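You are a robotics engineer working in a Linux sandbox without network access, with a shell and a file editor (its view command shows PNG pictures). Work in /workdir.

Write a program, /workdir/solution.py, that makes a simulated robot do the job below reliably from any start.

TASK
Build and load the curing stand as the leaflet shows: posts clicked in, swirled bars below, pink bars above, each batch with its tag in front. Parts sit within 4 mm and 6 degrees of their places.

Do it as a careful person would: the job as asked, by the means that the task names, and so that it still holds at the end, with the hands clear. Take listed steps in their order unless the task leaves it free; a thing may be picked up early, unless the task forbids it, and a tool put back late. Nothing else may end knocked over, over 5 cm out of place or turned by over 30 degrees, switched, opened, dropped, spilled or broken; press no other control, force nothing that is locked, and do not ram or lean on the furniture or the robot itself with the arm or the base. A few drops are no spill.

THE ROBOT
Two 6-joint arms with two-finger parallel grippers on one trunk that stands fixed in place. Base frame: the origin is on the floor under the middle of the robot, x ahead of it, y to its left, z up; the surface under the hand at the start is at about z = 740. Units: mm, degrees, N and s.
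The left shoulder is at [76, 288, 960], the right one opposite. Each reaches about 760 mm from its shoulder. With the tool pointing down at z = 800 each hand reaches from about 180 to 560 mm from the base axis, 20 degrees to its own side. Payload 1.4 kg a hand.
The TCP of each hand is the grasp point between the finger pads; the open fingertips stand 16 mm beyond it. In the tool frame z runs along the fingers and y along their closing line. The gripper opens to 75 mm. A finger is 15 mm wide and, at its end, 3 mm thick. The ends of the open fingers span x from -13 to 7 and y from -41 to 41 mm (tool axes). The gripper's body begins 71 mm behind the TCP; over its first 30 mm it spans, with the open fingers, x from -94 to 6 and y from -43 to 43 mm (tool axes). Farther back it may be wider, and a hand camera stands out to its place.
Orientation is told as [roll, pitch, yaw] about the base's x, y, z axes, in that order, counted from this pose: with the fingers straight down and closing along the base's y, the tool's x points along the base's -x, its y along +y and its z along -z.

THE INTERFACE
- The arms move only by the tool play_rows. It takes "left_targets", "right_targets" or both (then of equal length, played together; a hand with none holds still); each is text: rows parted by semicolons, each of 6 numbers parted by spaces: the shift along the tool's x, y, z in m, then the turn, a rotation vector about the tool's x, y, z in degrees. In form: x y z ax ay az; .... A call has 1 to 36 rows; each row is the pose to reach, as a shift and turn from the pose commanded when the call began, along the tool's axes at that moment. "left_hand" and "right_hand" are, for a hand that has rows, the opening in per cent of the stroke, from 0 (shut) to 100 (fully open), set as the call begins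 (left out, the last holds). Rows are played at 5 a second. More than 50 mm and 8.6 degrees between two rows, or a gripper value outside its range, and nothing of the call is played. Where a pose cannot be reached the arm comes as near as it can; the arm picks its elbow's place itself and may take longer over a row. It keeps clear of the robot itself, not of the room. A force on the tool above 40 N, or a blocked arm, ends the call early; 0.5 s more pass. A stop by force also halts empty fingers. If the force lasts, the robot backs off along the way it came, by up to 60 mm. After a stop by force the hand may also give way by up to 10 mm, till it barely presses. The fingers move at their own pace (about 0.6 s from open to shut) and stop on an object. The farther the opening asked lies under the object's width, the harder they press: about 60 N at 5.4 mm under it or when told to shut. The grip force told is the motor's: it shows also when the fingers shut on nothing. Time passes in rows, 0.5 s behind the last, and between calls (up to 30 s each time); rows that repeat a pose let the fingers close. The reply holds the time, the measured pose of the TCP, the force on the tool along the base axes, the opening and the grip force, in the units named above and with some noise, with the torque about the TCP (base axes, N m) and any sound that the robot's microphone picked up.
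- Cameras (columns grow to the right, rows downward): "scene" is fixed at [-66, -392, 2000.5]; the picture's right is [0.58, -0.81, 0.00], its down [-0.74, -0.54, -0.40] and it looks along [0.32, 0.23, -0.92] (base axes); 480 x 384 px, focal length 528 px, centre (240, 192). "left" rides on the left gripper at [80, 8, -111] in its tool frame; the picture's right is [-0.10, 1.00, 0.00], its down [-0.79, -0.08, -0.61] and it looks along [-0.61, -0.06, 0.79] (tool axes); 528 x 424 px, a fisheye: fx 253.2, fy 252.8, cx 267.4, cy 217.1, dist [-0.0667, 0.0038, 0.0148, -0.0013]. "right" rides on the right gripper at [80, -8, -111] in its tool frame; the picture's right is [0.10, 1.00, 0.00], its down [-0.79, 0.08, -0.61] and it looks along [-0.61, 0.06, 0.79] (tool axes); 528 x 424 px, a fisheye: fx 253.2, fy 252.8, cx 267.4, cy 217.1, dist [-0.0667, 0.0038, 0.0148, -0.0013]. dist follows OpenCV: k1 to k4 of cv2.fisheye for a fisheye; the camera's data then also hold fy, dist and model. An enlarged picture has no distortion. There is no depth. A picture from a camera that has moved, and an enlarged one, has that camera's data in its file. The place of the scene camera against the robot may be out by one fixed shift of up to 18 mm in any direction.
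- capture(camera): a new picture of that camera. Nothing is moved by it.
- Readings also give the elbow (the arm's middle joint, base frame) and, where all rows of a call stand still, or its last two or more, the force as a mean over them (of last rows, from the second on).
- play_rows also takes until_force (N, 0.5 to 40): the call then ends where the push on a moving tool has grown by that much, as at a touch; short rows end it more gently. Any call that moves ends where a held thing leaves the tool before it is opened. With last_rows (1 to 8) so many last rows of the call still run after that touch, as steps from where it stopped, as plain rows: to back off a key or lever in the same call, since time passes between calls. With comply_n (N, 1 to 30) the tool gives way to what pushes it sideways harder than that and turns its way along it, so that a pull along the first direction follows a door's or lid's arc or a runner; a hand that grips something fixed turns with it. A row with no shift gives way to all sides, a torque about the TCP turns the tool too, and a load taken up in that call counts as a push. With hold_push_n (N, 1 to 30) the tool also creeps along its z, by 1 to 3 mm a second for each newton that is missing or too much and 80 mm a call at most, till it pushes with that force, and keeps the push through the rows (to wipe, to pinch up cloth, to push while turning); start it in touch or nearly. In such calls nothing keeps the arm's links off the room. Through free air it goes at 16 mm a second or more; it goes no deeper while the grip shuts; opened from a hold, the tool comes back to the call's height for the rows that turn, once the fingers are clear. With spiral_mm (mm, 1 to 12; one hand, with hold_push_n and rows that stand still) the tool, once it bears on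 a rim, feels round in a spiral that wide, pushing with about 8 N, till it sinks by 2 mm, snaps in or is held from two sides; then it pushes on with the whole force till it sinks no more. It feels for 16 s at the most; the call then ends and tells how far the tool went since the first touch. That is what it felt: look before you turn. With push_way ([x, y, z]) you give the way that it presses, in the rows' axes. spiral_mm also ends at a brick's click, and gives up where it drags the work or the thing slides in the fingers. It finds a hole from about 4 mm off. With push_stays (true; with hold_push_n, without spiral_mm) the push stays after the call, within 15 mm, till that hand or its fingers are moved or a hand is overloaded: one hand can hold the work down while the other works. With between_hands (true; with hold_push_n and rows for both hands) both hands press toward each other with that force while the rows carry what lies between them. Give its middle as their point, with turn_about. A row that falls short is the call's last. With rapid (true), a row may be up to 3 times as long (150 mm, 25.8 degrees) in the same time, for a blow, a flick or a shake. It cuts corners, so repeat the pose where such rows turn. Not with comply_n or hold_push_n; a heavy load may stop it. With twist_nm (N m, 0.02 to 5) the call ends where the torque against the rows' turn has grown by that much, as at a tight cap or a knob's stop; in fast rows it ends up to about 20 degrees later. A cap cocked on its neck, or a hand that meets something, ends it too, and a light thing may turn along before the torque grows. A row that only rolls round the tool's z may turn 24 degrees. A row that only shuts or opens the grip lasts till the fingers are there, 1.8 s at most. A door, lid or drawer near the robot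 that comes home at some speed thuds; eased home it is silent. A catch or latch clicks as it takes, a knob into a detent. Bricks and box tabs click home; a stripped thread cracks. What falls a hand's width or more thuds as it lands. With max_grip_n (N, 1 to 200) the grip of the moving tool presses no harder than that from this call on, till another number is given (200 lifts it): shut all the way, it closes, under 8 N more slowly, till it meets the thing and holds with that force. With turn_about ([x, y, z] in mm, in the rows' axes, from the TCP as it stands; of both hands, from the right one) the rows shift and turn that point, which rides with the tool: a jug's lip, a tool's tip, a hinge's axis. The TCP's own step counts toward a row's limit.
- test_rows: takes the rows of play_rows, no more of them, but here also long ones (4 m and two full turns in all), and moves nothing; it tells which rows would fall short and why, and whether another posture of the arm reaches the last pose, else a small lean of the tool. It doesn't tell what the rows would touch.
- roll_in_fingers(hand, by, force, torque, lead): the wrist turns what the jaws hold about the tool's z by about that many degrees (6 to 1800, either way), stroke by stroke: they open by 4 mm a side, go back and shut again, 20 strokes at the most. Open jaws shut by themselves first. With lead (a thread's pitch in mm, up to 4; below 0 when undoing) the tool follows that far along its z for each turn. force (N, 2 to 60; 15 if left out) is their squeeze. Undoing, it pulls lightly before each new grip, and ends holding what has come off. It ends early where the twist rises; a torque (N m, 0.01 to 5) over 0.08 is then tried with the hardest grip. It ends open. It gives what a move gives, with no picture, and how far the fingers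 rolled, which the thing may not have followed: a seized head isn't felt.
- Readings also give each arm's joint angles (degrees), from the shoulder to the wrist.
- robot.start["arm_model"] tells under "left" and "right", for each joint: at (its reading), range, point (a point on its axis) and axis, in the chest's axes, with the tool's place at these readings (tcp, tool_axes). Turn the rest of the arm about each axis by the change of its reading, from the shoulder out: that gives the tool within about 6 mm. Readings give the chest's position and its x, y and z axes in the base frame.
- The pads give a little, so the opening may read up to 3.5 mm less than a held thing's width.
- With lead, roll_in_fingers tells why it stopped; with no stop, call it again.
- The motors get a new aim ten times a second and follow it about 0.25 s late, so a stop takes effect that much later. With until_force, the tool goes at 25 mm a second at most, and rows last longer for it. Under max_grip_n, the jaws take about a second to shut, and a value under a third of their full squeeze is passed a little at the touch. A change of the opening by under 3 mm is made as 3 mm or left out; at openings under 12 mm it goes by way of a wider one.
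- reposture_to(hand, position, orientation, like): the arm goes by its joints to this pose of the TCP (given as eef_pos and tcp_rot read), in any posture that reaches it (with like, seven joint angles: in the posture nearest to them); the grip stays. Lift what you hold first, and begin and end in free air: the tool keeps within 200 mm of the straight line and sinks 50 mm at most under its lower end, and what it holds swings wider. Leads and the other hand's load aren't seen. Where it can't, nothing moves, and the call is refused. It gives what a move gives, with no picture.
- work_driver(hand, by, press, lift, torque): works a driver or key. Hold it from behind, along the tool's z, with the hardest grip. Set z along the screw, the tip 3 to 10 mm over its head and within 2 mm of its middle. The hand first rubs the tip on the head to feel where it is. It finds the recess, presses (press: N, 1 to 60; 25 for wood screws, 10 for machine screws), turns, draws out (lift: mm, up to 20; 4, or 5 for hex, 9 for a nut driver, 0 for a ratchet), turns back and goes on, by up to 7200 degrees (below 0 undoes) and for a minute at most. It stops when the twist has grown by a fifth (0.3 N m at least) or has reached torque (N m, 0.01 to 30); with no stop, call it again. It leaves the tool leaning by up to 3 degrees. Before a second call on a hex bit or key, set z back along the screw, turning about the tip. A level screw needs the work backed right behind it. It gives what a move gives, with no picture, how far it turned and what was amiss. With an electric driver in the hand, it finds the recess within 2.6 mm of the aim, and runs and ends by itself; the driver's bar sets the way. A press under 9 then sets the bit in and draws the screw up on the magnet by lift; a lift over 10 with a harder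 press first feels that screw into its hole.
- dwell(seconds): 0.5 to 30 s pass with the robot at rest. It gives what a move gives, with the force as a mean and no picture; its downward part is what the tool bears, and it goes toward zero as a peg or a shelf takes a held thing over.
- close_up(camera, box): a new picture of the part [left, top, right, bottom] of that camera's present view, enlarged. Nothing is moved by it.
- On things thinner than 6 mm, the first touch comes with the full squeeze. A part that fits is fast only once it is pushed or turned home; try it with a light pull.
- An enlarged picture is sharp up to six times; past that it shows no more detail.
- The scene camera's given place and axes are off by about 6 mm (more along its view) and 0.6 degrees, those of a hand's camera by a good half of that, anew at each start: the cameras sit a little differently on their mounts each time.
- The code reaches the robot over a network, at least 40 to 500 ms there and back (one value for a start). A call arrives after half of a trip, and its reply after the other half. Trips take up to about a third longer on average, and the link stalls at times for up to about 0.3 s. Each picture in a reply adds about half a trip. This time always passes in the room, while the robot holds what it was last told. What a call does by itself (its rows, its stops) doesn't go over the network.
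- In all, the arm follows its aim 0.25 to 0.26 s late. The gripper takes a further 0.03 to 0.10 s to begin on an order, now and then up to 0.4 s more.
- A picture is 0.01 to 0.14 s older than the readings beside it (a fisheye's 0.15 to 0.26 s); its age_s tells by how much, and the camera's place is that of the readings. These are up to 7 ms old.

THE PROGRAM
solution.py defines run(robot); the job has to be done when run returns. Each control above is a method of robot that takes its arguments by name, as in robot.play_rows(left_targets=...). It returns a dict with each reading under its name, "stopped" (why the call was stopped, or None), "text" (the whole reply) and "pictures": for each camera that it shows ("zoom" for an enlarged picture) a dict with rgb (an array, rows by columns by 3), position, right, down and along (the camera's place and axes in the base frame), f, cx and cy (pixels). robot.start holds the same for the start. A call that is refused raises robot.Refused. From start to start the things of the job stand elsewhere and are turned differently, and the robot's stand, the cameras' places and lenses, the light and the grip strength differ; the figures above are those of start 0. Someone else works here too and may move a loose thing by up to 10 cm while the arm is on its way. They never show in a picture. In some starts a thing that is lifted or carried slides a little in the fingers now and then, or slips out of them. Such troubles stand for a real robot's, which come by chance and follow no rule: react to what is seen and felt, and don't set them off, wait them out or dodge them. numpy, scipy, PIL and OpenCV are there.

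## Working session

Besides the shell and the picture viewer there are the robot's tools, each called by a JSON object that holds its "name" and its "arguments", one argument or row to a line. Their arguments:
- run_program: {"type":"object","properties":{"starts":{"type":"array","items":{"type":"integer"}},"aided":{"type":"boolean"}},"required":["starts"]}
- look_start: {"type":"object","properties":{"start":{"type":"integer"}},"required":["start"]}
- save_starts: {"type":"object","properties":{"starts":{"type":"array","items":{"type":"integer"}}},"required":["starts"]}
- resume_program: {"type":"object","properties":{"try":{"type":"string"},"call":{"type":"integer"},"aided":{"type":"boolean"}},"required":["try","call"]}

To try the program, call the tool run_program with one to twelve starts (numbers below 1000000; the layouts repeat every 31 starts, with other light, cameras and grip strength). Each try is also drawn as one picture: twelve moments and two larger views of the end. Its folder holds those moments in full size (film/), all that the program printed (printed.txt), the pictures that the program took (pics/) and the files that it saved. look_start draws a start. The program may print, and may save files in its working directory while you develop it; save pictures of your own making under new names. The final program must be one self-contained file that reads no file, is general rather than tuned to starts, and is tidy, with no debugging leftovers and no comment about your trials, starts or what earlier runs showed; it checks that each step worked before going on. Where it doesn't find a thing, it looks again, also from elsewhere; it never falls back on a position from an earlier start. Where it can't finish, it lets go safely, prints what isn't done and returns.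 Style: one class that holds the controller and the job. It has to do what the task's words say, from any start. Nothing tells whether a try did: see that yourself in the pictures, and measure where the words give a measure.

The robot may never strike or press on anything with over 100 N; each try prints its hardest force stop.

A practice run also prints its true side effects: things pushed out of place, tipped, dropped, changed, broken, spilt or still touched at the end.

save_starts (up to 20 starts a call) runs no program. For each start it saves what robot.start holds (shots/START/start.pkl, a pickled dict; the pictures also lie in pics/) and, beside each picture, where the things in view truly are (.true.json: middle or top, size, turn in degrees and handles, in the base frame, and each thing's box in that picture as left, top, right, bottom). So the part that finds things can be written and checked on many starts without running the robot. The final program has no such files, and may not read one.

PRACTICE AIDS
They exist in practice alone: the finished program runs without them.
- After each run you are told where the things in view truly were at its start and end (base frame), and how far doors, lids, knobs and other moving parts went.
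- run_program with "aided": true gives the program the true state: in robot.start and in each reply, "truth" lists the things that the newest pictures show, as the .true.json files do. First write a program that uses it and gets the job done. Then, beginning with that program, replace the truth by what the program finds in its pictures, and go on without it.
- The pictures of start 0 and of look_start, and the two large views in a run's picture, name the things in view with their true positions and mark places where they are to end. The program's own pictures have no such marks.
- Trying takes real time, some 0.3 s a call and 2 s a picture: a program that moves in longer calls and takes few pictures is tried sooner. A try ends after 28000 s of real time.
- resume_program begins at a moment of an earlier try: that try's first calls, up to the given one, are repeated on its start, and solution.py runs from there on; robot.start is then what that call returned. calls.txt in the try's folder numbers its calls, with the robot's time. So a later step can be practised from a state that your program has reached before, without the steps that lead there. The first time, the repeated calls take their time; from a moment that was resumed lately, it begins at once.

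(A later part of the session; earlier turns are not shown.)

```bash
cd /workdir && cat parts/c_seeing.py
```

```text
# ---------------------------------------------------------------- the controller and the job

# What the filter holds for an arm: joint offsets, their change with reach and height, a shift of the
# shoulder, a turn of the tool, and a rest that holds only near the latest picture.
ARM_SPREAD = np.r_[0.7, [2.0] * 5, [0.3] * 6, 2, 2, 3, [0.3] * 3, [1.3] * 3, [0.3] * 3]
ARM_STATES = len(ARM_SPREAD)
LYING = np.array([1, 1, 0.003, 0.001, 0.001, 0.2])      # relative freedom of a thing on a level support
MAP_STEP = 2.0
STIFFNESS = np.array([80, 80, 80, 12, 12, 12])          # of the joints, in N m per radian
PULSE_GAIN = 0.6        # a pulse moves a joint by this share of what it asks beyond the friction
LOST_AIM = np.diag(np.array([3, 3, 3, 0.7, 0.7, 0.7]) ** 2)     # doubt about the commanded pose at the start or after a stop
REACHES = (22, 5, 4, 3, 2, 2, 2)        # pixels scanned in the rounds of a fit; the first is a rough search

REST = {hand: pose((300, 420 * SIDE[hand], 970), DOWN) for hand in SIDE}
# How a part is handled: its width between the fingers, its weight, the grip's height in its frame and force, how far
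# the fingers rise to clear it, how deep it sits, how far its underside lies below its origin, the room wanted round the
# fingers, the miss allowed over its seat, how far it may be off when seen anew where it stood and in the fingers,
# how far it draws back toward the shoulder as it lands, the steps in which its seat is sought, and whether its seat is so narrow that it takes enlarged pictures.
BAR_STYLE = Bag(width=28, weight=1.3, height=13, force=30, clear=42, depth=9, foot=BAR[2], room=4,
                slack=np.array([0.9, 0.7, 2.5, 1.5, 1.2, 0.6]), spread=np.array([2.5, 2.5, 0.75, 0.25, 0.25, 2]),
                play=np.array([2, 0.4, 3, 0.4, 2.5, 0.4]), ahead=1.8, stride=(2.0, 1.2), narrow=False)
TAG_STYLE = Bag(width=50, weight=0, height=13, force=15, clear=34, depth=12, foot=TAG[2], room=2.5,
                slack=np.array([0.3, 0.35, 2.5, 1.5, 1.5, 0.5]), spread=np.array([1.5, 1.5, 0.3, 0.3, 2, 1.5]),
                play=np.array([0.03, 0.4, 3, 1.5, 2.5, 0.4]), ahead=0.5, stride=(0.35, 0.5), narrow=True)
FACE_STYLE = Bag(**{**vars(TAG_STYLE), 'width': 3, 'force': 10, 'room': 4})      # a tag held by its faces, not by its edges
STYLES = {'swirled bar': BAR_STYLE, 'pink bar': BAR_STYLE, 'swirl tag': TAG_STYLE, 'rose tag': TAG_STYLE,
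          'post': Bag(width=16, weight=0.15, height=POST_BODY - 18, force=200, clear=60, depth=PEG_DOWN, foot=PEG_DOWN, room=4,
                      slack=np.array([0.6, 0.5, 2.5, 1.5, 1.5, 4]), spread=np.array([1.5, 1.5, 0.2, 0.1, 0.1, 0.01]),
                      play=np.array([0.03, 0.4, 3, 0.3, 0.25, 0.01]), ahead=0, stride=(0.7, 0.9), narrow=True),
          'green shelf': Bag(width=16, weight=2.0, height=14, force=200, clear=30, depth=PEG_UP, foot=0, room=1.5,
                             slack=np.array([0.45, 0.45, 2.5, 0.6, 1.2, 0.2]), spread=None,
                             play=np.array([2, 0.5, 2.5, 1, 2.5, 0.5]), ahead=0, stride=(0.6, 0.8), narrow=False)}
# The share of its outline that has to be borne out for a part to count as seen.
PROOF = {'swirled bar': 0.7, 'pink bar': 0.66, 'swirl tag': 0.7, 'rose tag': 0.66, 'post': 0.55, 'green shelf': 0.66}
PARTS = {'swirled bar': 6, 'swirl tag': 1, 'post': 4, 'green shelf': 1, 'pink bar': 6, 'rose tag': 1}
BATCH = {'left': 'swirled bar', 'right': 'pink bar'}
GRASP_SLACK = np.array([1.0, 1.0, 2.0, 1.5, 1.5, 1.2])
POST_LEAN, POST_SHORT = 15.0, 0.8       # a post lands leaning ahead by this angle, this far short of the hole's middle
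SEARCH = np.array([(0, 0), (1, 0), (-1, 0), (2, 0), (-2, 0), (0, 1), (0, -1), (1, -1), (-1, 1), (1, 1), (-1, -1), (0, 0)])
CAGE = 7.0              # an opening within which a tag is free but cannot topple
HOVER = 4.0             # height over a seat's mouth at which a part is lined up


class Trouble(Exception):
    """A step did not work out; missing is the part, if any, that has to be looked for."""

    def __init__(self, message, missing=None):
        super().__init__(message)
        self.missing = missing


class Job:
    def __init__(self, robot):
        self.robot, self.reply = robot, robot.start
        self.aim = {hand: self.reading(hand) for hand in SIDE}
        self.nominal_mount = {hand: inv(self.reading(hand)) @ self.camera_pose(robot.start['pictures'][hand])
                              for hand in SIDE}
        self.mount = dict(self.nominal_mount)
        self.last_look = dict(self.aim)
        self.aim_doubt = {hand: LOST_AIM for hand in SIDE}
        self.stickiness = {hand: np.array([0.2, 0.05, 0, 0, 0, 0.05]) for hand in SIDE}
        self.parts, self.task = [], Bag(hand='right')
        self.bottom, self.green, self.rack = self.marks = [
            self.new_part(kind) for kind in ('bottom shelf', 'green shelf', 'rack')]
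        self.table = Bag(T=None, number=len(self.marks))
        self.cov = np.diag(np.r_[ARM_SPREAD, ARM_SPREAD, np.zeros(6 * len(self.marks) + 6)] ** 2)
        self.state = np.zeros(len(self.cov))
        self.keep_out = [(np.eye(4), np.array([((0, -2000, 0), (2000, 2000, TABLE - 1))]))]

    def new_part(self, kind, T=None):
        """T is the part's pose, grip its pose in the hand that holds it, seat its pose on the base that carries it.

        Its origin is the base and seat that it was taken from; failed lists the grasps that did not work."""
        self.parts.append(Bag(kind=kind, style=STYLES.get(kind), T=T, hand=None, grip=None, base=None, seat=None,
                              origin=None, stripes=None, failed=[], done=False, number=len(self.parts)))
        return self.parts[-1]

    # ------------------------------------------------------------ where the hands truly are

    def reading(self, hand):
        turn = Rotation.from_euler('xyz', self.reply[hand + '_tcp_rot'], degrees=True).as_matrix()
        return pose(self.reply[hand + '_eef_pos'], turn @ DOWN)

    def angles(self, hand):
        swing, lift, _, elbow, pitch, sway, roll = self.reply[hand + '_joint angles']
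        return np.array([-SIDE[hand] * swing, lift, elbow, pitch, SIDE[hand] * (sway - 90), SIDE[hand] * roll])

    def opening(self, hand):
        return self.reply[hand + '_opening']

    @staticmethod
    def camera_pose(picture):
        u, _, vt = np.linalg.svd(np.c_[picture['right'], picture['down'], picture['along']])
        return pose(picture['position'], u @ vt)

    def arm_states(self, hand):
        return np.arange(ARM_STATES) + ARM_STATES * (hand == 'right')

    def mark_states(self, mark):
        return np.arange(6) + 2 * ARM_STATES + 6 * mark.number

    def error_rows(self, hand, read):
        """The matrix that turns the filter's state into the step from a read pose to the true one."""
        J = chain(hand, joints(hand, read))[1]
        reach = (np.hypot(*(read[:2, 3] - shoulder(hand)[:2])) - 400) / 150
        rows = np.zeros((6, len(self.state)))
        rows[:, self.arm_states(hand)] = np.c_[J, J[:, 1:4] * reach, J[:, 1:4] * (read[2, 3] - 900) / 100,
                                               np.eye(6)[:, :3], np.eye(6)[:, 3:] @ read[:3, :3], np.eye(6)]
        return rows

    def true_pose(self, hand, read=None):
        read = self.reading(hand) if read is None else read
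        return nudged(read, self.error_rows(hand, read) @ self.state)

    def read_pose(self, hand, T):
        """What the arm reads when the tool is truly at T."""
        read = T
        for _ in range(3):
            read = nudged(read, offset(self.true_pose(hand, read), T))
        return read

    def doubt(self, mark, spread, afresh=False):
        """Widens the filter's doubt about a landmark's pose; afresh drops all it knew of it."""
        k = self.mark_states(mark)
        if afresh:
            self.cov[k], self.cov[:, k] = 0, 0
        self.cov[k, k] += np.asarray(spread) ** 2

    def pin_table(self):
        """Gives the table the frame of the bottom shelf as it lies now, so that what is learnt later moves both alike."""
        source = np.arange(len(self.state))
        source[self.mark_states(self.table)] = self.mark_states(self.bottom)
        self.table.T, self.cov = self.bottom.T, self.cov[np.ix_(source, source)]

    # ------------------------------------------------------------ seeing

    def view_from(self, hand, picture):
        gains = white_balance(picture['rgb'])
        return Bag(hand=hand, read=self.reading(hand), tool=self.true_pose(hand), mount=self.mount[hand], gains=gains,
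                   opening=self.opening(hand), image=softened(picture['rgb']) * gains, lens=picture)

    def enlarged(self, view, point):
        """The view's surroundings of a point, three times as large."""
        u, v = (int(n) for n in np.clip(pixels_of(view, point), 88, np.array(view.image.shape[1::-1]) - 88))
        picture = self.robot.close_up(camera=view.hand, box=[u - 88, v - 88, u + 88, v + 88])['pictures']['zoom']
        mount = view.mount @ pose(R=(inv(self.camera_pose(view.lens)) @ self.camera_pose(picture))[:3, :3])
        return Bag(**{**vars(view), 'mount': mount, 'image': softened(picture['rgb']) * view.gains, 'lens': picture})

    def capture(self, hand):
        return self.view_from(hand, self.robot.capture(camera=hand)['pictures'][hand])

    def look(self, hand):
        """A registered view; one that shows nothing as expected is taken again once the arm has had time to settle."""
        view = self.capture(hand)
        self.register(view)
        if max(view.support.values(), default=0) < 0.6:
            self.reply = self.robot.dwell(seconds=1)
            view = self.capture(hand)
            self.register(view)
        return view

    def calibrate(self, views):
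        """Finds where a camera sits on its hand from the outline of the fingers."""
        nominal = mount = self.nominal_mount[views[0].hand]
        prior = np.diag(np.array([3, 2, 4, 0.25, 0.25, 0.25]) ** -2.0)
        for reach in (12, 9, 6, 3, 2, 2):
            bare = [Bag(image=view.image, lens=view.lens, tool=np.eye(4), mount=mount) for view in views]
            steps, J = map(np.concatenate, zip(*(self.scan(b, placed(inv(mount), finger_outline(view.opening)), mount, reach)
                                                 for b, view in zip(bare, views))))
            mount = nudged(mount, improvement(steps, -J, prior, offset(nominal, mount))[0])
        self.mount[views[0].hand] = mount
        for view in views:
            view.mount = mount

    def pose_in(self, view, part):
        if part.hand is None:
            return part.T
        return (view.tool if part.hand == view.hand else self.true_pose(part.hand)) @ part.grip

    def clear_sight(self, view, points, own=None, behind=0.0):
        """Which points show in the view, not hidden by the hand or by a part other than own."""
        eye = (view.tool @ view.mount)[:3, 3]
        clear = in_picture(view, points)
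        covers = [(view.tool, hand_boxes(view.opening), 1.5)]
        covers += [(self.pose_in(view, part), BOXES[part.kind], 1.5) for part in self.parts
                   if part is not own and part.T is not None and own is not False]
        for T, boxes, grow in covers:
            back = inv(T)
            clear[clear] = ~crosses(apply(back, points[clear]), apply(back, eye), boxes, grow, behind)
        return clear

    def showing(self, view, part, T):
        """The samples of a part's outline, in its own frame, that the view shows with the part at T."""
        eye = apply(inv(T), (view.tool @ view.mount)[:3, 3])
        rows = outline(part.kind, eye, view.lens.get('model') != 'fisheye')
        if part.stripes is not None:
            rows = np.r_[rows[np.abs(rows[:, 4]) < 0.5], part.stripes]
        if part.kind != 'post':
            rows = rows[~crosses(rows[:, :3], eye, BOXES[part.kind], -0.5)]
        return rows[self.clear_sight(view, apply(T, rows[:, :3]), part, 3.0)]

    def find_foot(self, view, bar):
        """Corrects the grip of a bar that still stands on the table: its near end begins at the outermost edge."""
        T, (x, _, z) = view.tool @ bar.grip, BAR
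        T[2, 3] = TABLE + np.abs(T[2, :3]) @ BAR
        steps, J = self.scan(self.enlarged(view, apply(T, (-x, 0, -z))), line((-x, -10, -z), (-x, 10, -z), (-1, 0, -1), ANY, 1), T, 27)
        peak = peaks(np.median(steps, 0)[None])[0]
        pixels = (np.nonzero(peak >= min(8, peak.max()))[0][-1] - len(peak) // 2) / 2
        shift = pixels / (J[:, :3].mean(0) @ T[:3, 0])
        self.note('foot', T[2, 3] - (view.tool @ bar.grip)[2, 3], shift)
        bar.grip = inv(view.tool) @ T @ pose((shift if abs(shift) < 5 else 0, 0, 0))

    def learn_stripes(self, view, bar):
        """Takes the stripes of a held bar as its outline, in place of the cross edges that they look like."""
        T, (x, _, z), rows = view.tool @ bar.grip, BAR, []
        for y, sense in product((-9, -3, 3, 9), (-1, 1)):
            rows += [line((-x, y, 2 - z), (-x, y, z - 3), (0, 0, sense), BRIGHT, 0.4), line((3 - x, y, z), (x - 3, y, z), (sense, 0, 0), BRIGHT, 0.5)]
        rows = np.vstack(rows)
        rows[:, 3:6] = 0, 1, 0
        steps = self.scan(view, rows, T, 1)[0]
        rows = rows[(steps.argmax(1) == 3) & (steps[:, 3] > 8) & self.clear_sight(view, apply(T, rows[:, :3]), bar)]
        bar.stripes = rows if len(rows) > 20 else None

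    @staticmethod
    def scan(view, rows, T, reach):
        """The colour steps across outline samples placed at T, and their pixels' gradients for a step of T."""
        rows = placed(T, rows)
        steps, gradient = edge_steps(view, rows, reach)
        return steps, lever(rows[:, :3], T[:3, 3], gradient)

    def fit(self, views, part, start, spread, pivot=None):
        """The part's pose by its outline, and the share of that outline which the pictures bear out.

        The spread tells how far it may be from start, along its own axes and turned about its origin or a pivot."""
        root = np.kron(np.eye(2), start[:3, :3]) * spread
        if pivot is not None:
            root[:3, 3:] = np.radians(np.cross(root[3:, 3:].T, start[:3, 3] - pivot)).T
        T, support, cov = start, 0.0, root @ root.T
        for k, reach in enumerate(REACHES):
            if k in (0, 1, 3):
                shown = [(view, rows) for view in views for rows in [self.showing(view, part, T)] if len(rows)]
            if sum(len(rows) for _, rows in shown) < 12:
                return start, 0.0
            steps, J = map(np.concatenate, zip(*(self.scan(view, rows, T, reach) for view, rows in shown)))
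            if k == 0:
                T = nudged(T, consensus(steps, J, cov))
            else:
                T = nudged(T, improvement(steps, J, np.linalg.inv(cov), offset(start, T))[0])
                support = borne_out(steps).mean()
        return T, support

    def top_view(self, view, grid):
        """The view laid onto a grid of points, and where the hand and the picture's rim leave it clear."""
        coarse = grid[::2, ::2]
        clear = self.clear_sight(view, coarse.reshape(-1, 3), False).reshape(coarse.shape[:2]).astype(np.uint8)
        return (cv2.GaussianBlur(sample(view.image, pixels_of(view, grid)), (0, 0), 0.6),
                cv2.erode(clear, None).repeat(2, 0).repeat(2, 1)[:len(grid), :grid.shape[1]])

    def search(self, views, kind, start, span, turns, count=1):
        """The likeliest poses of a level part within span (x, y) of start, by the outline of its top."""
        rows = placed(pose(R=start[:3, :3]), outline(kind, start[2, :3] * 1e5 + 1e-3))
        rows = rows[rows[:, 2] > rows[:, 2].max() - 2]
        wooden = kind in SHELF_OUTLINE or kind == 'rack'
        radius = int(np.linalg.norm(rows[:, :2], axis=1).max() / MAP_STEP) + 5
        xs, ys = (np.arange(-n, n + 1) * MAP_STEP for n in np.array(span) // MAP_STEP + radius)
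        grid = np.stack(np.meshgrid(xs, ys, [rows[:, 2].mean()], indexing='ij'), -1)[:, :, 0] + start[:3, 3]
        edges, seen, tint = 0, 1e-3, np.ones(grid.shape[:2])
        for view in views:
            top, clear = self.top_view(view, grid)
            slope = np.gradient(top, axis=0) + 1j * np.gradient(top, axis=1)
            if wooden:
                step = -slope @ rows[0, 9:12]
            else:
                step = (slope ** 2).mean(2) + 1.5 * (slope[..., 0] - slope[..., 2]) ** 2
                tint = np.minimum(tint, np.where(clear, unlike_table(top), 1))
            weight = clear * unit((view.tool @ view.mount)[:3, 3] - grid)[..., 2] ** 4
            edges, seen = edges + weight * step / (np.abs(step) + (12 if wooden else 30)), seen + weight
        edges, tint = edges / seen, cv2.morphologyEx(tint, cv2.MORPH_CLOSE, np.ones((5, 5)))
        field = cv2.GaussianBlur(np.dstack([edges.real, edges.imag, tint * (seen > 2e-3)]).astype(np.float32), (0, 0), 0.8)
        scores = []
        for turn in turns:
            turned = placed(pose(R=rz(turn)), rows)
            out = unit(turned[:, 6:8])
            way = (out @ [1, 1j]) ** (1 if wooden else 2)
            kernel = np.zeros((2 * radius + 1, 2 * radius + 1, 3), np.float32)
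            for shift, value in ((0, np.c_[way.real, way.imag, 0 * way.real]), (-3, [0, 0, 1.5 * (not wooden)]), (4, [0, 0, -1.5 * (not wooden)])):
                np.add.at(kernel, tuple(np.round((turned[:, :2] + shift * out).T / MAP_STEP).astype(int) + radius), value)
            scores.append(cv2.matchTemplate(field, kernel, cv2.TM_CCORR))
        best, which, poses = np.max(scores, 0), np.argmax(scores, 0), []
        for _ in range(count):
            i, j = np.unravel_index(best.argmax(), best.shape)
            poses.append(nudged(start, np.r_[xs[i + radius], ys[j + radius], 0, 0, 0, turns[which[i, j]]]))
            best[max(i - 4, 0):i + 5, max(j - 4, 0):j + 5] = -np.inf
        return poses

    def register(self, view, guesses=None):
        """Fits the landmarks in a view and updates the filter with them; says which bore the fit out."""
        hand, near = view.hand, self.arm_states(view.hand)[-6:]
        keep = np.exp(-np.linalg.norm(offset(self.last_look[hand], view.read) * [1, 1, 1, 3, 3, 3]) / 120 - 0.03)
        self.last_look[hand] = view.read
        self.state[near] *= keep
        self.cov[near] *= keep
        self.cov[:, near] *= keep
        self.cov[near, near] += (1 - keep ** 2) * ARM_SPREAD[-6:] ** 2
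        marks = [mark for mark in self.marks if mark.T is not None and mark.hand is None]
        for mark in marks:
            self.doubt(mark, (0.05 if mark is self.rack else 0.15) * LYING)
        marks, G, before, step, after, support = self.agree(view, marks, guesses or {}, 0.3)
        if not marks:
            bars = [part for part in self.parts if part.base is self.table and part.T is not None and 'bar' in part.kind]
            bars.sort(key=lambda bar: -len(self.showing(view, bar, bar.T)))
            marks, G, before, step, after, support = self.agree(view, bars[:3], {}, 0.55)
        gain = self.cov @ G.T @ np.linalg.inv(before)
        self.state += gain @ step
        self.cov -= gain @ (before - after) @ gain.T
        for mark in self.marks + [self.table]:
            k = self.mark_states(mark)
            if mark.T is not None:
                mark.T, self.state[k] = nudged(mark.T, self.state[k]), 0
        self.carry_along()
        view.tool = nudged(view.read, G[:6] @ (self.state - gain @ step) + step[:6])
        view.support = {mark.kind: share for mark, share in zip(marks, support)}

    def carry_along(self):
        for part in self.parts[len(self.marks):]:
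            if part.base is not None and part.T is not None:
                part.T = part.base.T @ part.seat

    def agree(self, view, marks, guesses, least):
        """Aligns the view with those of the parts that it bears out; a part that is no landmark counts as roughly known."""
        while True:
            G, noise = self.error_rows(view.hand, view.read), [0.15, 0.15, 0.15, 0.06, 0.06, 0.06]
            for mark in marks:
                if mark.number < len(self.marks):
                    G, noise = np.r_[G, np.eye(len(self.state))[self.mark_states(mark)]], noise + [0.05] * 3 + [0.02] * 3
                else:
                    rows = riding(mark.T[:3, 3] - self.table.T[:3, 3]) @ np.eye(len(self.state))[self.mark_states(self.table)]
                    G, noise = np.r_[G, rows], noise + [2, 2, 0.2, 0.1, 0.1, 1]
            before = G @ self.cov @ G.T + np.diag(np.square(noise))
            step, after, support = self.align(view, marks, guesses, before)
            if min(support, default=1) >= least:
                return marks, G, before, step, after, support
            marks = [mark for mark, share in zip(marks, support) if share >= least]

    def align(self, view, marks, guesses, before):
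        """The steps of the tool and the landmarks that best explain a view, their covariance and support."""
        expected, prior = self.error_rows(view.hand, view.read) @ self.state, np.linalg.inv(before)
        step = np.concatenate([np.zeros(6)] + [offset(m.T, guesses.get(m.kind, m.T)) for m in marks])
        for k, reach in enumerate((9, 7, 5) + REACHES[1:] if guesses else REACHES):
            view.tool = nudged(view.read, expected + step[:6])
            poses = [nudged(mark.T, step[6 * i + 6:6 * i + 12]) for i, mark in enumerate(marks)]
            if k in (0, 1, 3):
                shown = [self.showing(view, mark, T) for mark, T in zip(marks, poses)]
            used = [i for i, rows in enumerate(shown) if len(rows) >= 25]
            if not used:
                return 0 * step, before, [0.0] * len(marks)
            scans = [self.scan(view, shown[i], poses[i], reach) for i in used]
            steps, own = map(np.concatenate, zip(*scans))
            owner = np.repeat(used, [len(shown[i]) for i in used])
            arms = np.array([T[:3, 3] - view.tool[:3, 3] for T in poses])[owner]
            J = np.hstack([-own - np.c_[0 * arms, np.radians(np.cross(arms, own[:, :3]))]]
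                          + [own * (owner == i)[:, None] for i in range(len(marks))])
            if reach == REACHES[0]:
                step = step + consensus(steps, J, before)
            else:
                change, after = improvement(steps, J, prior, step)
                step = step + change
        return step, after, [borne_out(steps)[owner == i].mean() if i in used else 0.0 for i in range(len(marks))]

    def colours(self, views, T, points):
        """The colours, from all views that show them, of points given in the frame T."""
        points = apply(T, points)
        return np.concatenate([sample(v.image, pixels_of(v, points)[None])[0][self.clear_sight(v, points, False)]
                               for v in views])

    def find_shelves(self, view):
        """Poses for the shelves that a view shows well, told apart by their end blocks."""
        guesses = {}
        ends = [(x, y, SHELF_TOP) for x in range(-24, 25, 8) for y in (-158, -150, 150, 158)]
        for T in self.search([view], 'green shelf', pose((380, 0, TABLE)), (220, 260), np.arange(-21, 22, 3), 14):
            T, support = self.fit([view], self.green, T, [4, 4, 5, 2, 2, 1.5])
            dots = self.colours([view], T, ends)
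            for kind, fits in (('green shelf', dots[:, 1] > dots[:, 0] + 12), ('bottom shelf', dots[:, 0] > dots[:, 2] + 45)):
                if len(dots) < 7 or support < 0.45 or fits.mean() < 0.75:
                    continue
                score = support * len(self.showing(view, self.green, T)) ** 0.5
                if score > guesses.get(kind, (0, None))[0]:
                    guesses[kind] = score, T
        return {kind: T for kind, (_, T) in guesses.items()}

    def adopt(self, view, guesses):
        """Registers a view from guessed poses; a landmark that is new or far from its place starts afresh."""
        for mark in self.marks:
            if mark.kind in guesses:
                T = guesses[mark.kind]
                allowed = 8 + 4 * np.sqrt((lambda G: (G @ self.cov @ G.T).diagonal())(self.error_rows(view.hand, view.read))[:3].sum())
                if mark.T is None or np.linalg.norm(offset(mark.T, T)[:2]) > allowed:
                    mark.T = pose((*T[:2, 3], TABLE + (RACK[2] if mark is self.rack else 0)), rz(heading(T)))
                    self.doubt(mark, 50 * LYING, afresh=True)
        self.register(view, guesses)

    def find_rack(self, view):
        start = pose((*apply(self.bottom.T, (120, 0, 0))[:2], TABLE + RACK[2]))
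        fits = [self.fit([view], self.rack, T, 9 * LYING) for T in self.search([view], 'rack', start, (70, 120), np.arange(-15, 16, 2), 4)]
        T, support = max(fits, key=lambda fit: fit[1])
        return {'rack': T} if support > 0.5 else {}

    def occupied(self, points, but=None):
        """Whether one of the points lies in a known part."""
        return any(inside(points, part.T, BOXES[part.kind]).any() for part in self.parts
                   if part is not but and part.T is not None and part.hand is None)

    def candidates(self, views, kind, start, span, spread):
        """(support, kind, pose) of what is shaped like a bar or a tag near start and is no known part, best first."""
        half, found = BOXES[kind][0, 1], []
        body, top = lattice((8 - half).clip(None, 0), (half - 8).clip(0), 12), lattice((-35, -9, 30), (35, 9, 30), 6)

        def looks_like(T):
            return soap_kind(self.colours(views, T, top)) if 'bar' in kind else kind

        for T in self.search(views, kind, start, span, np.arange(-90, 90, 6), 100):
            if not self.occupied(apply(T, body)) and looks_like(T):
                T, support = self.fit(views, Bag(kind=looks_like(T), stripes=None), T, spread)
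                if support > PROOF.get(looks_like(T), 1) + 0.08:
                    found.append((support, looks_like(T), T))
        return sorted(found, key=lambda item: -item[0])
```

```bash
cd /workdir && cat parts/d_moving.py parts/e_job.py
```

```text
    # ------------------------------------------------------------ moving

    def note(self, *words):
        pass

    def play(self, hand, aims, opening=None, **options):
        """Commands the tool through the poses, one to a row; False where the robot stopped on the way."""
        skin_points = hand_points(round(max(self.opening(hand), opening or 0)))
        if opening is not None:
            options[hand + '_hand'] = float(np.clip(opening / 0.75, 0, 100))
        aims = list(aims)
        for _ in range(len(aims) // 12 + 6):
            path = [self.aim[hand]]
            while aims and len(path) <= 36:
                step = offset(path[-1], aims[0])
                share = 1 / (int(max(np.linalg.norm(step[:3]) / 44, np.linalg.norm(step[3:]) / 8.3)) + 1)
                aim = aims.pop(0) if share == 1 else nudged(path[-1], share * step)
                intrusion = np.clip(1 - gap(apply(aim, skin_points), ROBOT), 0, 5)
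                path.append(pose((intrusion, 0, 0)) @ aim)
            rows = [offset(np.eye(4), inv(path[0]) @ aim) * [1e-3, 1e-3, 1e-3, 1, 1, 1] for aim in path[1:]]
            options[hand + '_targets'] = ';'.join(' '.join('%.5f' % v for v in row) for row in rows)
            self.reply = self.robot.play_rows(**options)
            short = re.search(r'out of reach.*?row (\d+)', self.reply['text'])
            way = np.linalg.norm(offset(path[0], path[-1]) * [1, 1, 1, 3, 3, 3])
            self.aim[hand], self.aim_doubt[hand] = path[-1], self.aim_doubt[hand] + LOST_AIM * (0.002 + way / 4000)
            if short or self.reply['stopped']:
                self.aim[hand], self.aim_doubt[hand] = self.reading(hand), 4 * LOST_AIM
            if 'heard' in self.reply['text'] or self.reply['stopped']:
                self.note('STOP', self.reply['stopped'], [l for l in self.reply['text'].split('\n') if 'heard' in l], self.opening(hand))
            self.check_hold(hand)
            if self.reply['stopped']:
                return False
            if short:
                self.note('SHORT', len(path) - 1, [l[55:] for l in self.reply['text'].split('\n') if 'out of reach' in l])
                aims = path[int(short[1]) + 2:] + aims
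            if not aims:
                break
        return True

    def check_hold(self, hand):
        part = self.held(hand)
        if part and (self.opening(hand) < 0.5 * part.style.width or 'left the tool' in (self.reply['stopped'] or '')):
            part.T, part.hand = self.true_pose(hand) @ part.grip, None
            raise Trouble('the %s slipped out' % part.kind, part)

    def posture(self, hand, T, least_bend=0.0):
        return joints(hand, self.read_pose(hand, T), least_bend)

    def aim_for(self, hand, q, lead=0.0, push=(0, 0, 0)):
        """The command, led by some degrees, under which the arm rests at q and pushes so with the foot of its load."""
        part, (T, J), torque = self.held(hand), chain(hand, q), 0
        if part:
            style = part.style
            arm = T[:3, :3] @ apply(part.grip, (0, 0, -style.foot))
            torque = (np.degrees(J[:3].T) @ np.add(push, (0, 0, style.weight)) + J[3:].T @ np.cross(arm, push)) / 1000
        return chain(hand, q + lead + np.degrees(torque / STIFFNESS))[0]

    def correct_aim(self, hand, lack, scatter):
        """Learns where the commanded pose truly is from the degrees by which joints fell short of their places."""
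        H, P = np.linalg.inv(chain(hand, self.angles(hand))[1]), self.aim_doubt[hand]
        gain = P @ H.T @ np.linalg.inv(H @ P @ H.T + np.diag(scatter ** 2))
        change = gain @ lack
        change /= max(np.abs(change / np.sqrt(P.diagonal())).max() / 2.5, 1)
        self.aim[hand], self.aim_doubt[hand] = nudged(self.aim[hand], -change), P - gain @ H @ P

    def glide(self, hand, targets, pace=35.0, opening=None, by_joints=False, push=(0, 0, 0)):
        """Moves the tool through true poses, on straight lines or by its joints, leading each by its friction."""
        corners = [self.reading(hand)] + [self.read_pose(hand, T) for T in targets]
        mark, sense, aims = joints(hand, corners[0]), np.zeros(6), []
        for A, B in zip(corners, corners[1:]):
            step, a, b = offset(A, B), joints(hand, A), joints(hand, B)
            n = int(1.5 * max(np.linalg.norm(step[:3]) / pace, np.linalg.norm(step[3:]) / 6, np.abs(b - a).max() / 7)) + 2
            for u in np.minimum(np.arange(1, n + 2) / n, 1):
                u = u * u * (3 - 2 * u)
                q = a + u * (b - a) if by_joints else joints(hand, nudged(A, step * u))
                moved = np.abs(q - mark) > 0.06
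                sense, mark = np.where(moved, np.sign(q - mark), sense), np.where(moved, q, mark)
                aims.append(self.aim_for(hand, q, sense * friction(q), push))
        arrived = self.play(hand, aims, opening)
        self.note('glide', hand, offset(corners[-1], self.reading(hand)), 'q', q, q - self.angles(hand), sense)
        if arrived and by_joints:
            self.correct_aim(hand, q - self.angles(hand), np.where(sense, 0.2, 0.8))
        return arrived

    def misses(self, hand, goal, tip, swing):
        """The miss of a point of the tool from its place in the read pose goal, and the joints' effect on it.

        With swing the sideways miss is taken from the arc that the shoulder alone would describe."""
        now, J = self.reading(hand), chain(hand, self.angles(hand))[1]
        rows = riding(now[:3, :3] @ tip)
        arc = rows[:3] @ J[:, 1]
        rows[:2] -= swing * np.outer(arc[:2] / arc[2], rows[2])
        return rows @ offset(now, goal), rows @ J

    def pulse(self, hand, step):
        """Turns the joints by a small step with a short pulse, after which friction holds them."""
        q = self.angles(hand)
        pulse = np.sign(step) * (friction(q) + self.stickiness[hand]) + step / PULSE_GAIN
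        if not self.play(hand, [self.aim_for(hand, q, pulse)] * 2 + [self.aim_for(hand, q + step)]):
            return False
        lack = (q + step - self.angles(hand)) / PULSE_GAIN
        self.pulsed(hand, q, step, pulse)
        self.correct_aim(hand, lack, np.where(step, 0.3 + 0.5 * np.abs(step), 1.5))
        self.stickiness[hand] = np.clip(self.stickiness[hand] + 0.25 * np.clip(lack * np.sign(step), -0.4, 0.4), -0.4, 0.6)
        return True

    def shoulder_turn(self, hand, q, height):
        """The step of the joints that lifts the tool by the shoulder alone."""
        return np.eye(6)[1] * height / chain(hand, q)[1][2, 1]

    def trim(self, hand, T, slack, tip=PAD, swing=False, pulses=20):
        """Pulses the joints until the tool is at a true pose.

        All joints make the rough steps; the light ones of the wrist make the fine ones."""
        goal, trace = self.read_pose(hand, T), []
        for _ in range(pulses):
            miss, J = self.misses(hand, goal, tip, swing)
            share = np.abs(miss) / slack
            trace.append('%.1f%s' % (share.max(), 'xyzrpw'[share.argmax()]))
            if share.max() < 1:
                break
            if share[2:5].max() > 1 or np.abs(miss[:2]).max() > 2.2:
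                J = J / [[1.5], [1.5], [2], [0.5], [0.5], [0.5]]
                step = np.linalg.solve(J.T @ J + 0.3 * np.eye(6), J.T @ (miss / [1.5, 1.5, 2, 0.5, 0.5, 0.5]))
                step[np.abs(step) < 0.15] = 0
                trace[-1] += '*'
            else:
                step = np.r_[0, 0, 0, np.linalg.solve(J[[0, 1, 5], 3:], (miss * (share > 0.6))[[0, 1, 5]])]
                step[np.abs(step) < 0.3 * np.abs(step).max()] = 0
            if not self.pulse(hand, step / max(np.abs(step).max() / 1.5, 1)):
                break
        self.note('trim', hand, ' '.join(trace), offset(goal, self.reading(hand)), 'st', self.stickiness[hand])

    def pulsed(self, *a):
        pass

    def swung(self, hand, T, height):
        """The true pose that lies so much higher than T by a turn of the shoulder alone."""
        q = self.posture(hand, T)
        return self.true_pose(hand, chain(hand, q + self.shoulder_turn(hand, q, height))[0])

    def swing(self, hand, height):
        """Raises or lowers the tool by the shoulder alone: friction holds the other joints, so the way is exact."""
        q = self.angles(hand)
        turn = self.shoulder_turn(hand, q, height)
        lead = np.sign(turn) * friction(q)
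        return self.play(hand, [self.aim_for(hand, q, lead + u * turn) for u in (0.3, 0.55, 0.75, 0.9, 1, 1)])

    def press(self, hand, q, forces):
        """Pushes straight down from the posture q with one force after the other."""
        return self.play(hand, [self.aim_for(hand, q, push=(0, 0, -force)) for force in forces])

    def set_fingers(self, hand, opening, force=None):
        options = {} if force is None else {'max_grip_n': force}
        self.play(hand, [self.aim[hand]] * (2 if opening else 6), opening, **options)

    # ------------------------------------------------------------ finding a way

    def reaches(self, hand, T, margin=6.0):
        return joint_margin(self.posture(hand, T)) >= margin

    def obstacles(self, but=None):
        return solids([(part.T, HULLS[part.kind]) for part in self.parts
                       if part.T is not None and part.hand is None and part is not but] + self.keep_out)

    def clearance(self, hand, T, carried, obstacles, berth=0.0):
        """How far points carried by the tool at T stay from the obstacles, and from a berth round the robot."""
        points = apply(T, carried)
        room = gap(points, obstacles)
        return min(room, gap(apply(self.read_pose(hand, T), carried), ROBOT) - berth) if points[:, 0].min() < 210 else room

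    def route(self, hand, start, goal, carried, obstacles):
        """The corners of a clear and low way by the joints from start to goal; None if there is none.

        It passes higher than a bar stands and keeps 14 mm from everything, except near its ends."""
        ends = [(T[:3, 3], min(self.clearance(hand, T, carried, obstacles) - 2.5, 1.5)) for T in (start, goal)]

        def tool_at(q):
            return self.true_pose(hand, chain(hand, q)[0])

        def passable(a, b):
            step = offset(tool_at(a), tool_at(b))
            n = int(max(np.linalg.norm(step[:3]) / 10, np.linalg.norm(step[3:]) / 4)) + 1
            for k in sorted(range(1, n + 1), key=lambda k: k % 4):
                T = tool_at(a + (b - a) * k / n)
                needed = min(14, *(least + 0.2 * np.linalg.norm(T[:2, 3] - p[:2]) for p, least in ends))
                if self.clearance(hand, T, carried, obstacles) < needed:
                    return False
            return True

        def lifts(T, height):
            """Postures over T at a height: straight up, or leaning or drawn aside, as far as the arm reaches.

            The shoulder had best turn plainly one way on the descent, or its friction is not foreseen."""
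            outward, low = unit((T[:3, 3] - shoulder(hand)) * [1, 1, 0]), self.posture(hand, T)
            ahead, lean = np.eye(6)[0], np.r_[0, 0, 0, np.cross(outward, [0, 0, 1])]
            for step in (0 * lean, 15 * lean, 30 * ahead, -30 * ahead, 30 * lean, 15 * lean - 40 * ahead, 70 * ahead):
                q = self.posture(hand, nudged(raised(T, max(height - T[2, 3], 0)), step), 24).clip(JOINT_LOW, JOINT_HIGH)
                plain = np.r_[q[0], low[1] - 4, q[2:]]
                if height > T[2, 3] + 20 and abs(low[1] - q[1]) < 4 and passable(low, plain):
                    yield plain
                if passable(low, q):
                    yield q

        heights = [start[2, 3], goal[2, 3]]
        if np.linalg.norm(offset(start, goal)[:2]) > 40:
            heights += [TABLE + 2 * BAR[2] + 10 - (carried @ T[2, :3]).min() for T in (start, goal)]
        for height in np.arange(min(max(heights), 1000), 1030, 20):
            ups = list(islice(lifts(start, height), 3))
            for down in islice(lifts(goal, height), 3 if ups else 0):
                for up in ups:
                    if passable(up, down):
                        corners = [start, tool_at(up), tool_at(down), goal]
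                        return [B for A, B in zip(corners, corners[1:]) if np.abs(offset(A, B)).max() > 1] or [goal]
        return None

    def held(self, hand):
        return next((part for part in self.parts if part.hand == hand), None)

    @staticmethod
    def loaded_hand(part, grip):
        """Points on the skin of the hand and of the part that it holds."""
        return np.vstack([hand_points(part.style.width)] + [apply(grip, skin(low, high, 14)) for low, high in BOXES[part.kind]])

    def travel(self, hand, goal, opening=None):
        """Takes the tool, with what it holds, round everything to a true pose."""
        other = 'left' if hand == 'right' else 'right'
        if np.linalg.norm(self.true_pose(other)[:3, 3] - REST[other][:3, 3]) > 40 and goal is not REST[hand]:
            self.travel(other, REST[other])
        if opening and opening < self.opening(hand) - 3:
            self.set_fingers(hand, opening)
        part = self.held(hand)
        carried = self.loaded_hand(part, part.grip) if part else hand_points(opening or round(self.opening(hand)))
        corners = self.route(hand, self.true_pose(hand), goal, carried, self.obstacles())
        if corners is None:
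            raise Trouble('the %s hand finds no clear way' % hand)
        if not self.glide(hand, corners, 30 if part else 40, opening, by_joints=True):
            raise Trouble('the %s hand was stopped: %s' % (hand, self.reply['stopped']))
    # ------------------------------------------------------------ finding the parts

    def look_from(self, hand, place, yaw=0.0, tilt=0.0, opening=None):
        """A view from a place, or from the nearest one toward the resting place that the arm reaches."""
        T = pose(place, tool_turn(yaw, tilt))
        for _ in range(40):
            if self.reaches(hand, T, 8):
                break
            T = nudged(T, np.r_[8 * unit((REST[hand][:3, 3] - T[:3, 3]) * [1, 1, 0]), 0, 0, 0])
        self.travel(hand, T, opening)
        return self.capture(hand)

    def survey_shelves(self, hand):
        first = self.view_from(hand, self.robot.start['pictures'][hand])
        first.opening = self.robot.start[hand + '_opening']
        middle = 0.0 if self.bottom.T is None else self.bottom.T[1, 3]
        for x, y in ((340, 50), (320, -70), (320, 160), (400, 50), (270, 50)):
            view = self.look_from(hand, (x, middle + y * SIDE[hand], 985), opening=75)
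            self.calibrate([first, view])
            self.adopt(view, self.find_shelves(view))
            if view.support.get('bottom shelf', 0) > 0.7 and self.green.T is not None:
                return
        raise Trouble('the shelves were not found')

    def survey_rack(self, hand):
        for x, y in ((45, 70), (20, 0), (60, 130)):
            view = self.look_from(hand, (*apply(self.bottom.T, (x, y * SIDE[hand], 0))[:2], 915), tilt=22)
            self.register(view)
            if self.rack.T is None and (guess := self.find_rack(view)):
                self.adopt(view, guess)
            if self.rack.T is not None:
                return view
        raise Trouble('the rack was not found')

    def survey_bars(self, kind, hand):
        """Looks along the table on the hand's side, and further afield while bars are missing."""
        bars, views = [part for part in self.parts if part.kind == kind and not part.done], []
        for bar in bars:
            bar.T = bar.stripes = None
        for y, xs in ((215, (70, -60, -180)), (310, (-150, -30, 70)), (120, (100, -30, -160))):
            for x in xs:
                place = self.bottom.T[:2, 3] + (x, y * SIDE[hand])
                views.append(self.look_from(hand, (*place, 915 if y > 200 else 960), -80 * SIDE[hand], opening=75))
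                self.register(views[-1])
            start = pose((410, self.bottom.T[1, 3] + (y + 35) * SIDE[hand], TABLE + BAR[2]))
            for support, seen, T in self.candidates(views, kind, start, (270, 150), 2.5 * LYING * [1, 1, 1, 1, 1, 5]):
                if bars and seen == kind and not self.occupied(apply(T, lattice(3 - BAR, BAR - 3, 12))):
                    self.note('bar', kind, support, T[:2, 3], heading(T))
                    self.set_at(bars.pop(), self.table, T)
            if not bars:
                return
        raise Trouble('a %s was not found' % kind, bars[0])

    def views_round(self, hand, place, distance):
        """Views toward a place and round it, from farther off or leaning where there is no room or reach above it."""
        bearing = np.degrees(np.arctan2(*(place - shoulder(hand))[1::-1]))
        for x, y, turn in ((0, 0, 0), (0, 70, -45), (0, -70, 45), (70, 0, 0), (-70, 0, 0)):
            tools = (pose(place + (x, y, 0), tool_turn(bearing + turn, tilt)) @ pose((0, 0, -distance - more))
                     for more, tilt in product((0, 40, 80), (0, -10, 10, -20, 20, 30, 40, 50)))
            tool = next((T for T in tools if self.reaches(hand, T) and self.clearance(hand, T, hand_points(75), self.obstacles()) > 18), None)
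            if tool is not None:
                self.travel(hand, tool, None if self.held(hand) else 75)
                yield self.look(hand)

    def refind_mark(self, mark, hand):
        """Looks for a shelf or the rack that has been moved or has fallen."""
        others = [other.T[:3, 3] for other in self.marks if other is not mark]
        levels = [TABLE + (RACK[2] if mark is self.rack else 0)]
        if mark is self.green and mark.T[2, 3] > TABLE + POST_BODY:
            levels.append(TABLE + SHELF_TOP + POST_BODY)
        for view in self.views_round(hand, mark.T[:3, 3], 235):
            if view.support.get(mark.kind, 0) < 0.75:
                trials = [T for z in levels for T in self.search([view], mark.kind, pose((*mark.T[:2, 3], z), rz(heading(mark.T))),
                                                                 (200, 140), np.arange(-45, 46, 3), 14)]
                fits = [(*self.fit([view], mark, T, [4, 4, 3, 1.5, 1.5, 1.5]), T[2, 3]) for T in trials
                        if np.linalg.norm(others - T[:3, 3], axis=1).min() > 70]
                T, support, z = max(fits, key=lambda fit: fit[1] * len(self.showing(view, mark, fit[0])) ** 0.5, default=(None, 0, 0))
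                self.note('refind', mark.kind, support, None if T is None else offset(mark.T, T))
                if support > 0.5:
                    mark.T = pose((*T[:2, 3], z), rz(heading(T)))
                    self.doubt(mark, 50 * LYING, afresh=True)
                    self.carry_along()
                    self.register(view, {mark.kind: T})
            if view.support.get(mark.kind, 0) >= 0.75:
                return
        raise Trouble('the %s was not found again' % mark.kind)

    def refind_part(self, part, hand):
        """Looks for a part that has been moved or has fallen: where it was, on the table and on the shelves."""
        if part.base is self.rack and len(part.failed) < 2:
            return self.refind_mark(self.rack, hand)
        last, views, foot, loose = part.T, [], part.style.foot, (2.5, 2.5, 4, 6, 4, 2.5)
        home, seat = (part.base, part.seat) if part.base else part.origin
        part.T = part.stripes = None
        grounds = [] if part.kind == 'post' else [(self.table, TABLE + foot, (2.5, 2.5, 0.01, 0.01, 1, 2.5))]
        if 'bar' in part.kind:
            grounds += [(shelf, shelf.T[2, 3] + 12 + foot, loose) for shelf in (self.bottom, self.green)]
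        for view in self.views_round(hand, np.r_[last[:2, 3], TABLE + foot], 160):
            views.append(view)
            if len(views) < 3:
                continue
            found = [(*self.fit(views, part, raised(home.T @ seat, z), loose), home) for z in (0, 6)]
            found += [(T, support - 0.08 * (base is not self.table), base) for base, z, spread in grounds
                      for support, kind, T in self.candidates(views, part.kind, pose((*last[:2, 3], z), rz(heading(last))), (150, 150), spread)
                      if kind == part.kind and (base is self.table or (np.abs(apply(inv(base.T), T[:3, 3])[:2]) < (57, 170)).all())]
            T, support, base = max(found, key=lambda item: item[1], default=(None, 0, None))
            self.note('refound', part.kind, support, None if T is None else offset(last, T))
            if support > PROOF[part.kind] + 0.05:
                return self.set_at(part, base, T)
        if 'bar' not in part.kind:
            raise Trouble('the %s was not found again' % part.kind)
        self.survey_bars(part.kind, 'left' if part.kind == BATCH['left'] else 'right')

    def of_kind(self, kind):
        return [part for part in self.parts if part.kind == kind and part.T is not None]

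    @staticmethod
    def set_in(part, base, seat):
        part.T, part.base, part.seat = base.T @ seat, base, seat

    def set_at(self, part, base, T):
        self.set_in(part, base, inv(base.T) @ T)

    def survey(self):
        rack_views = []
        self.rest()
        for hand in ('left', 'right'):
            self.survey_shelves(hand)
            rack_views.append(self.survey_rack(hand))
            if hand == 'left':
                self.pin_table()
                for y in RACK_POSTS:
                    self.set_in(self.new_part('post'), self.rack, pose((0, y, RACK[2] - 2)))
            for _ in POCKETS:
                self.new_part(BATCH[hand])
            self.survey_bars(BATCH[hand], hand)
        seats = [pose((0, y, 15)) for y in RACK_TAGS]
        face = lattice((-1.5, -20, 0), (-1.5, 20, 16), 4)
        seats.sort(key=lambda seat: np.median(self.colours(rack_views, self.rack.T @ seat, face) @ PINK[:3]))
        for kind, seat in zip(('swirl tag', 'rose tag'), seats):
            self.set_in(self.new_part(kind), self.rack, seat)
        self.fence()

    def fence(self):
        """Keeps the hands off the leaflet, which leans back behind all the parts, and off the next workplace."""
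        foot = max(self.rack.T[0, 3] + 50, *(part.T[0, 3] + 15 for part in self.parts))
        self.keep_out += [(pose((foot, self.bottom.T[1, 3], TABLE), ry(30)), np.array([((0, -300, 40), (60, 300, 330))], float)),
                         (pose(self.bottom.T[:3, 3]), np.array([((-260, -700, 0), (200, -415, 70))], float))]
```

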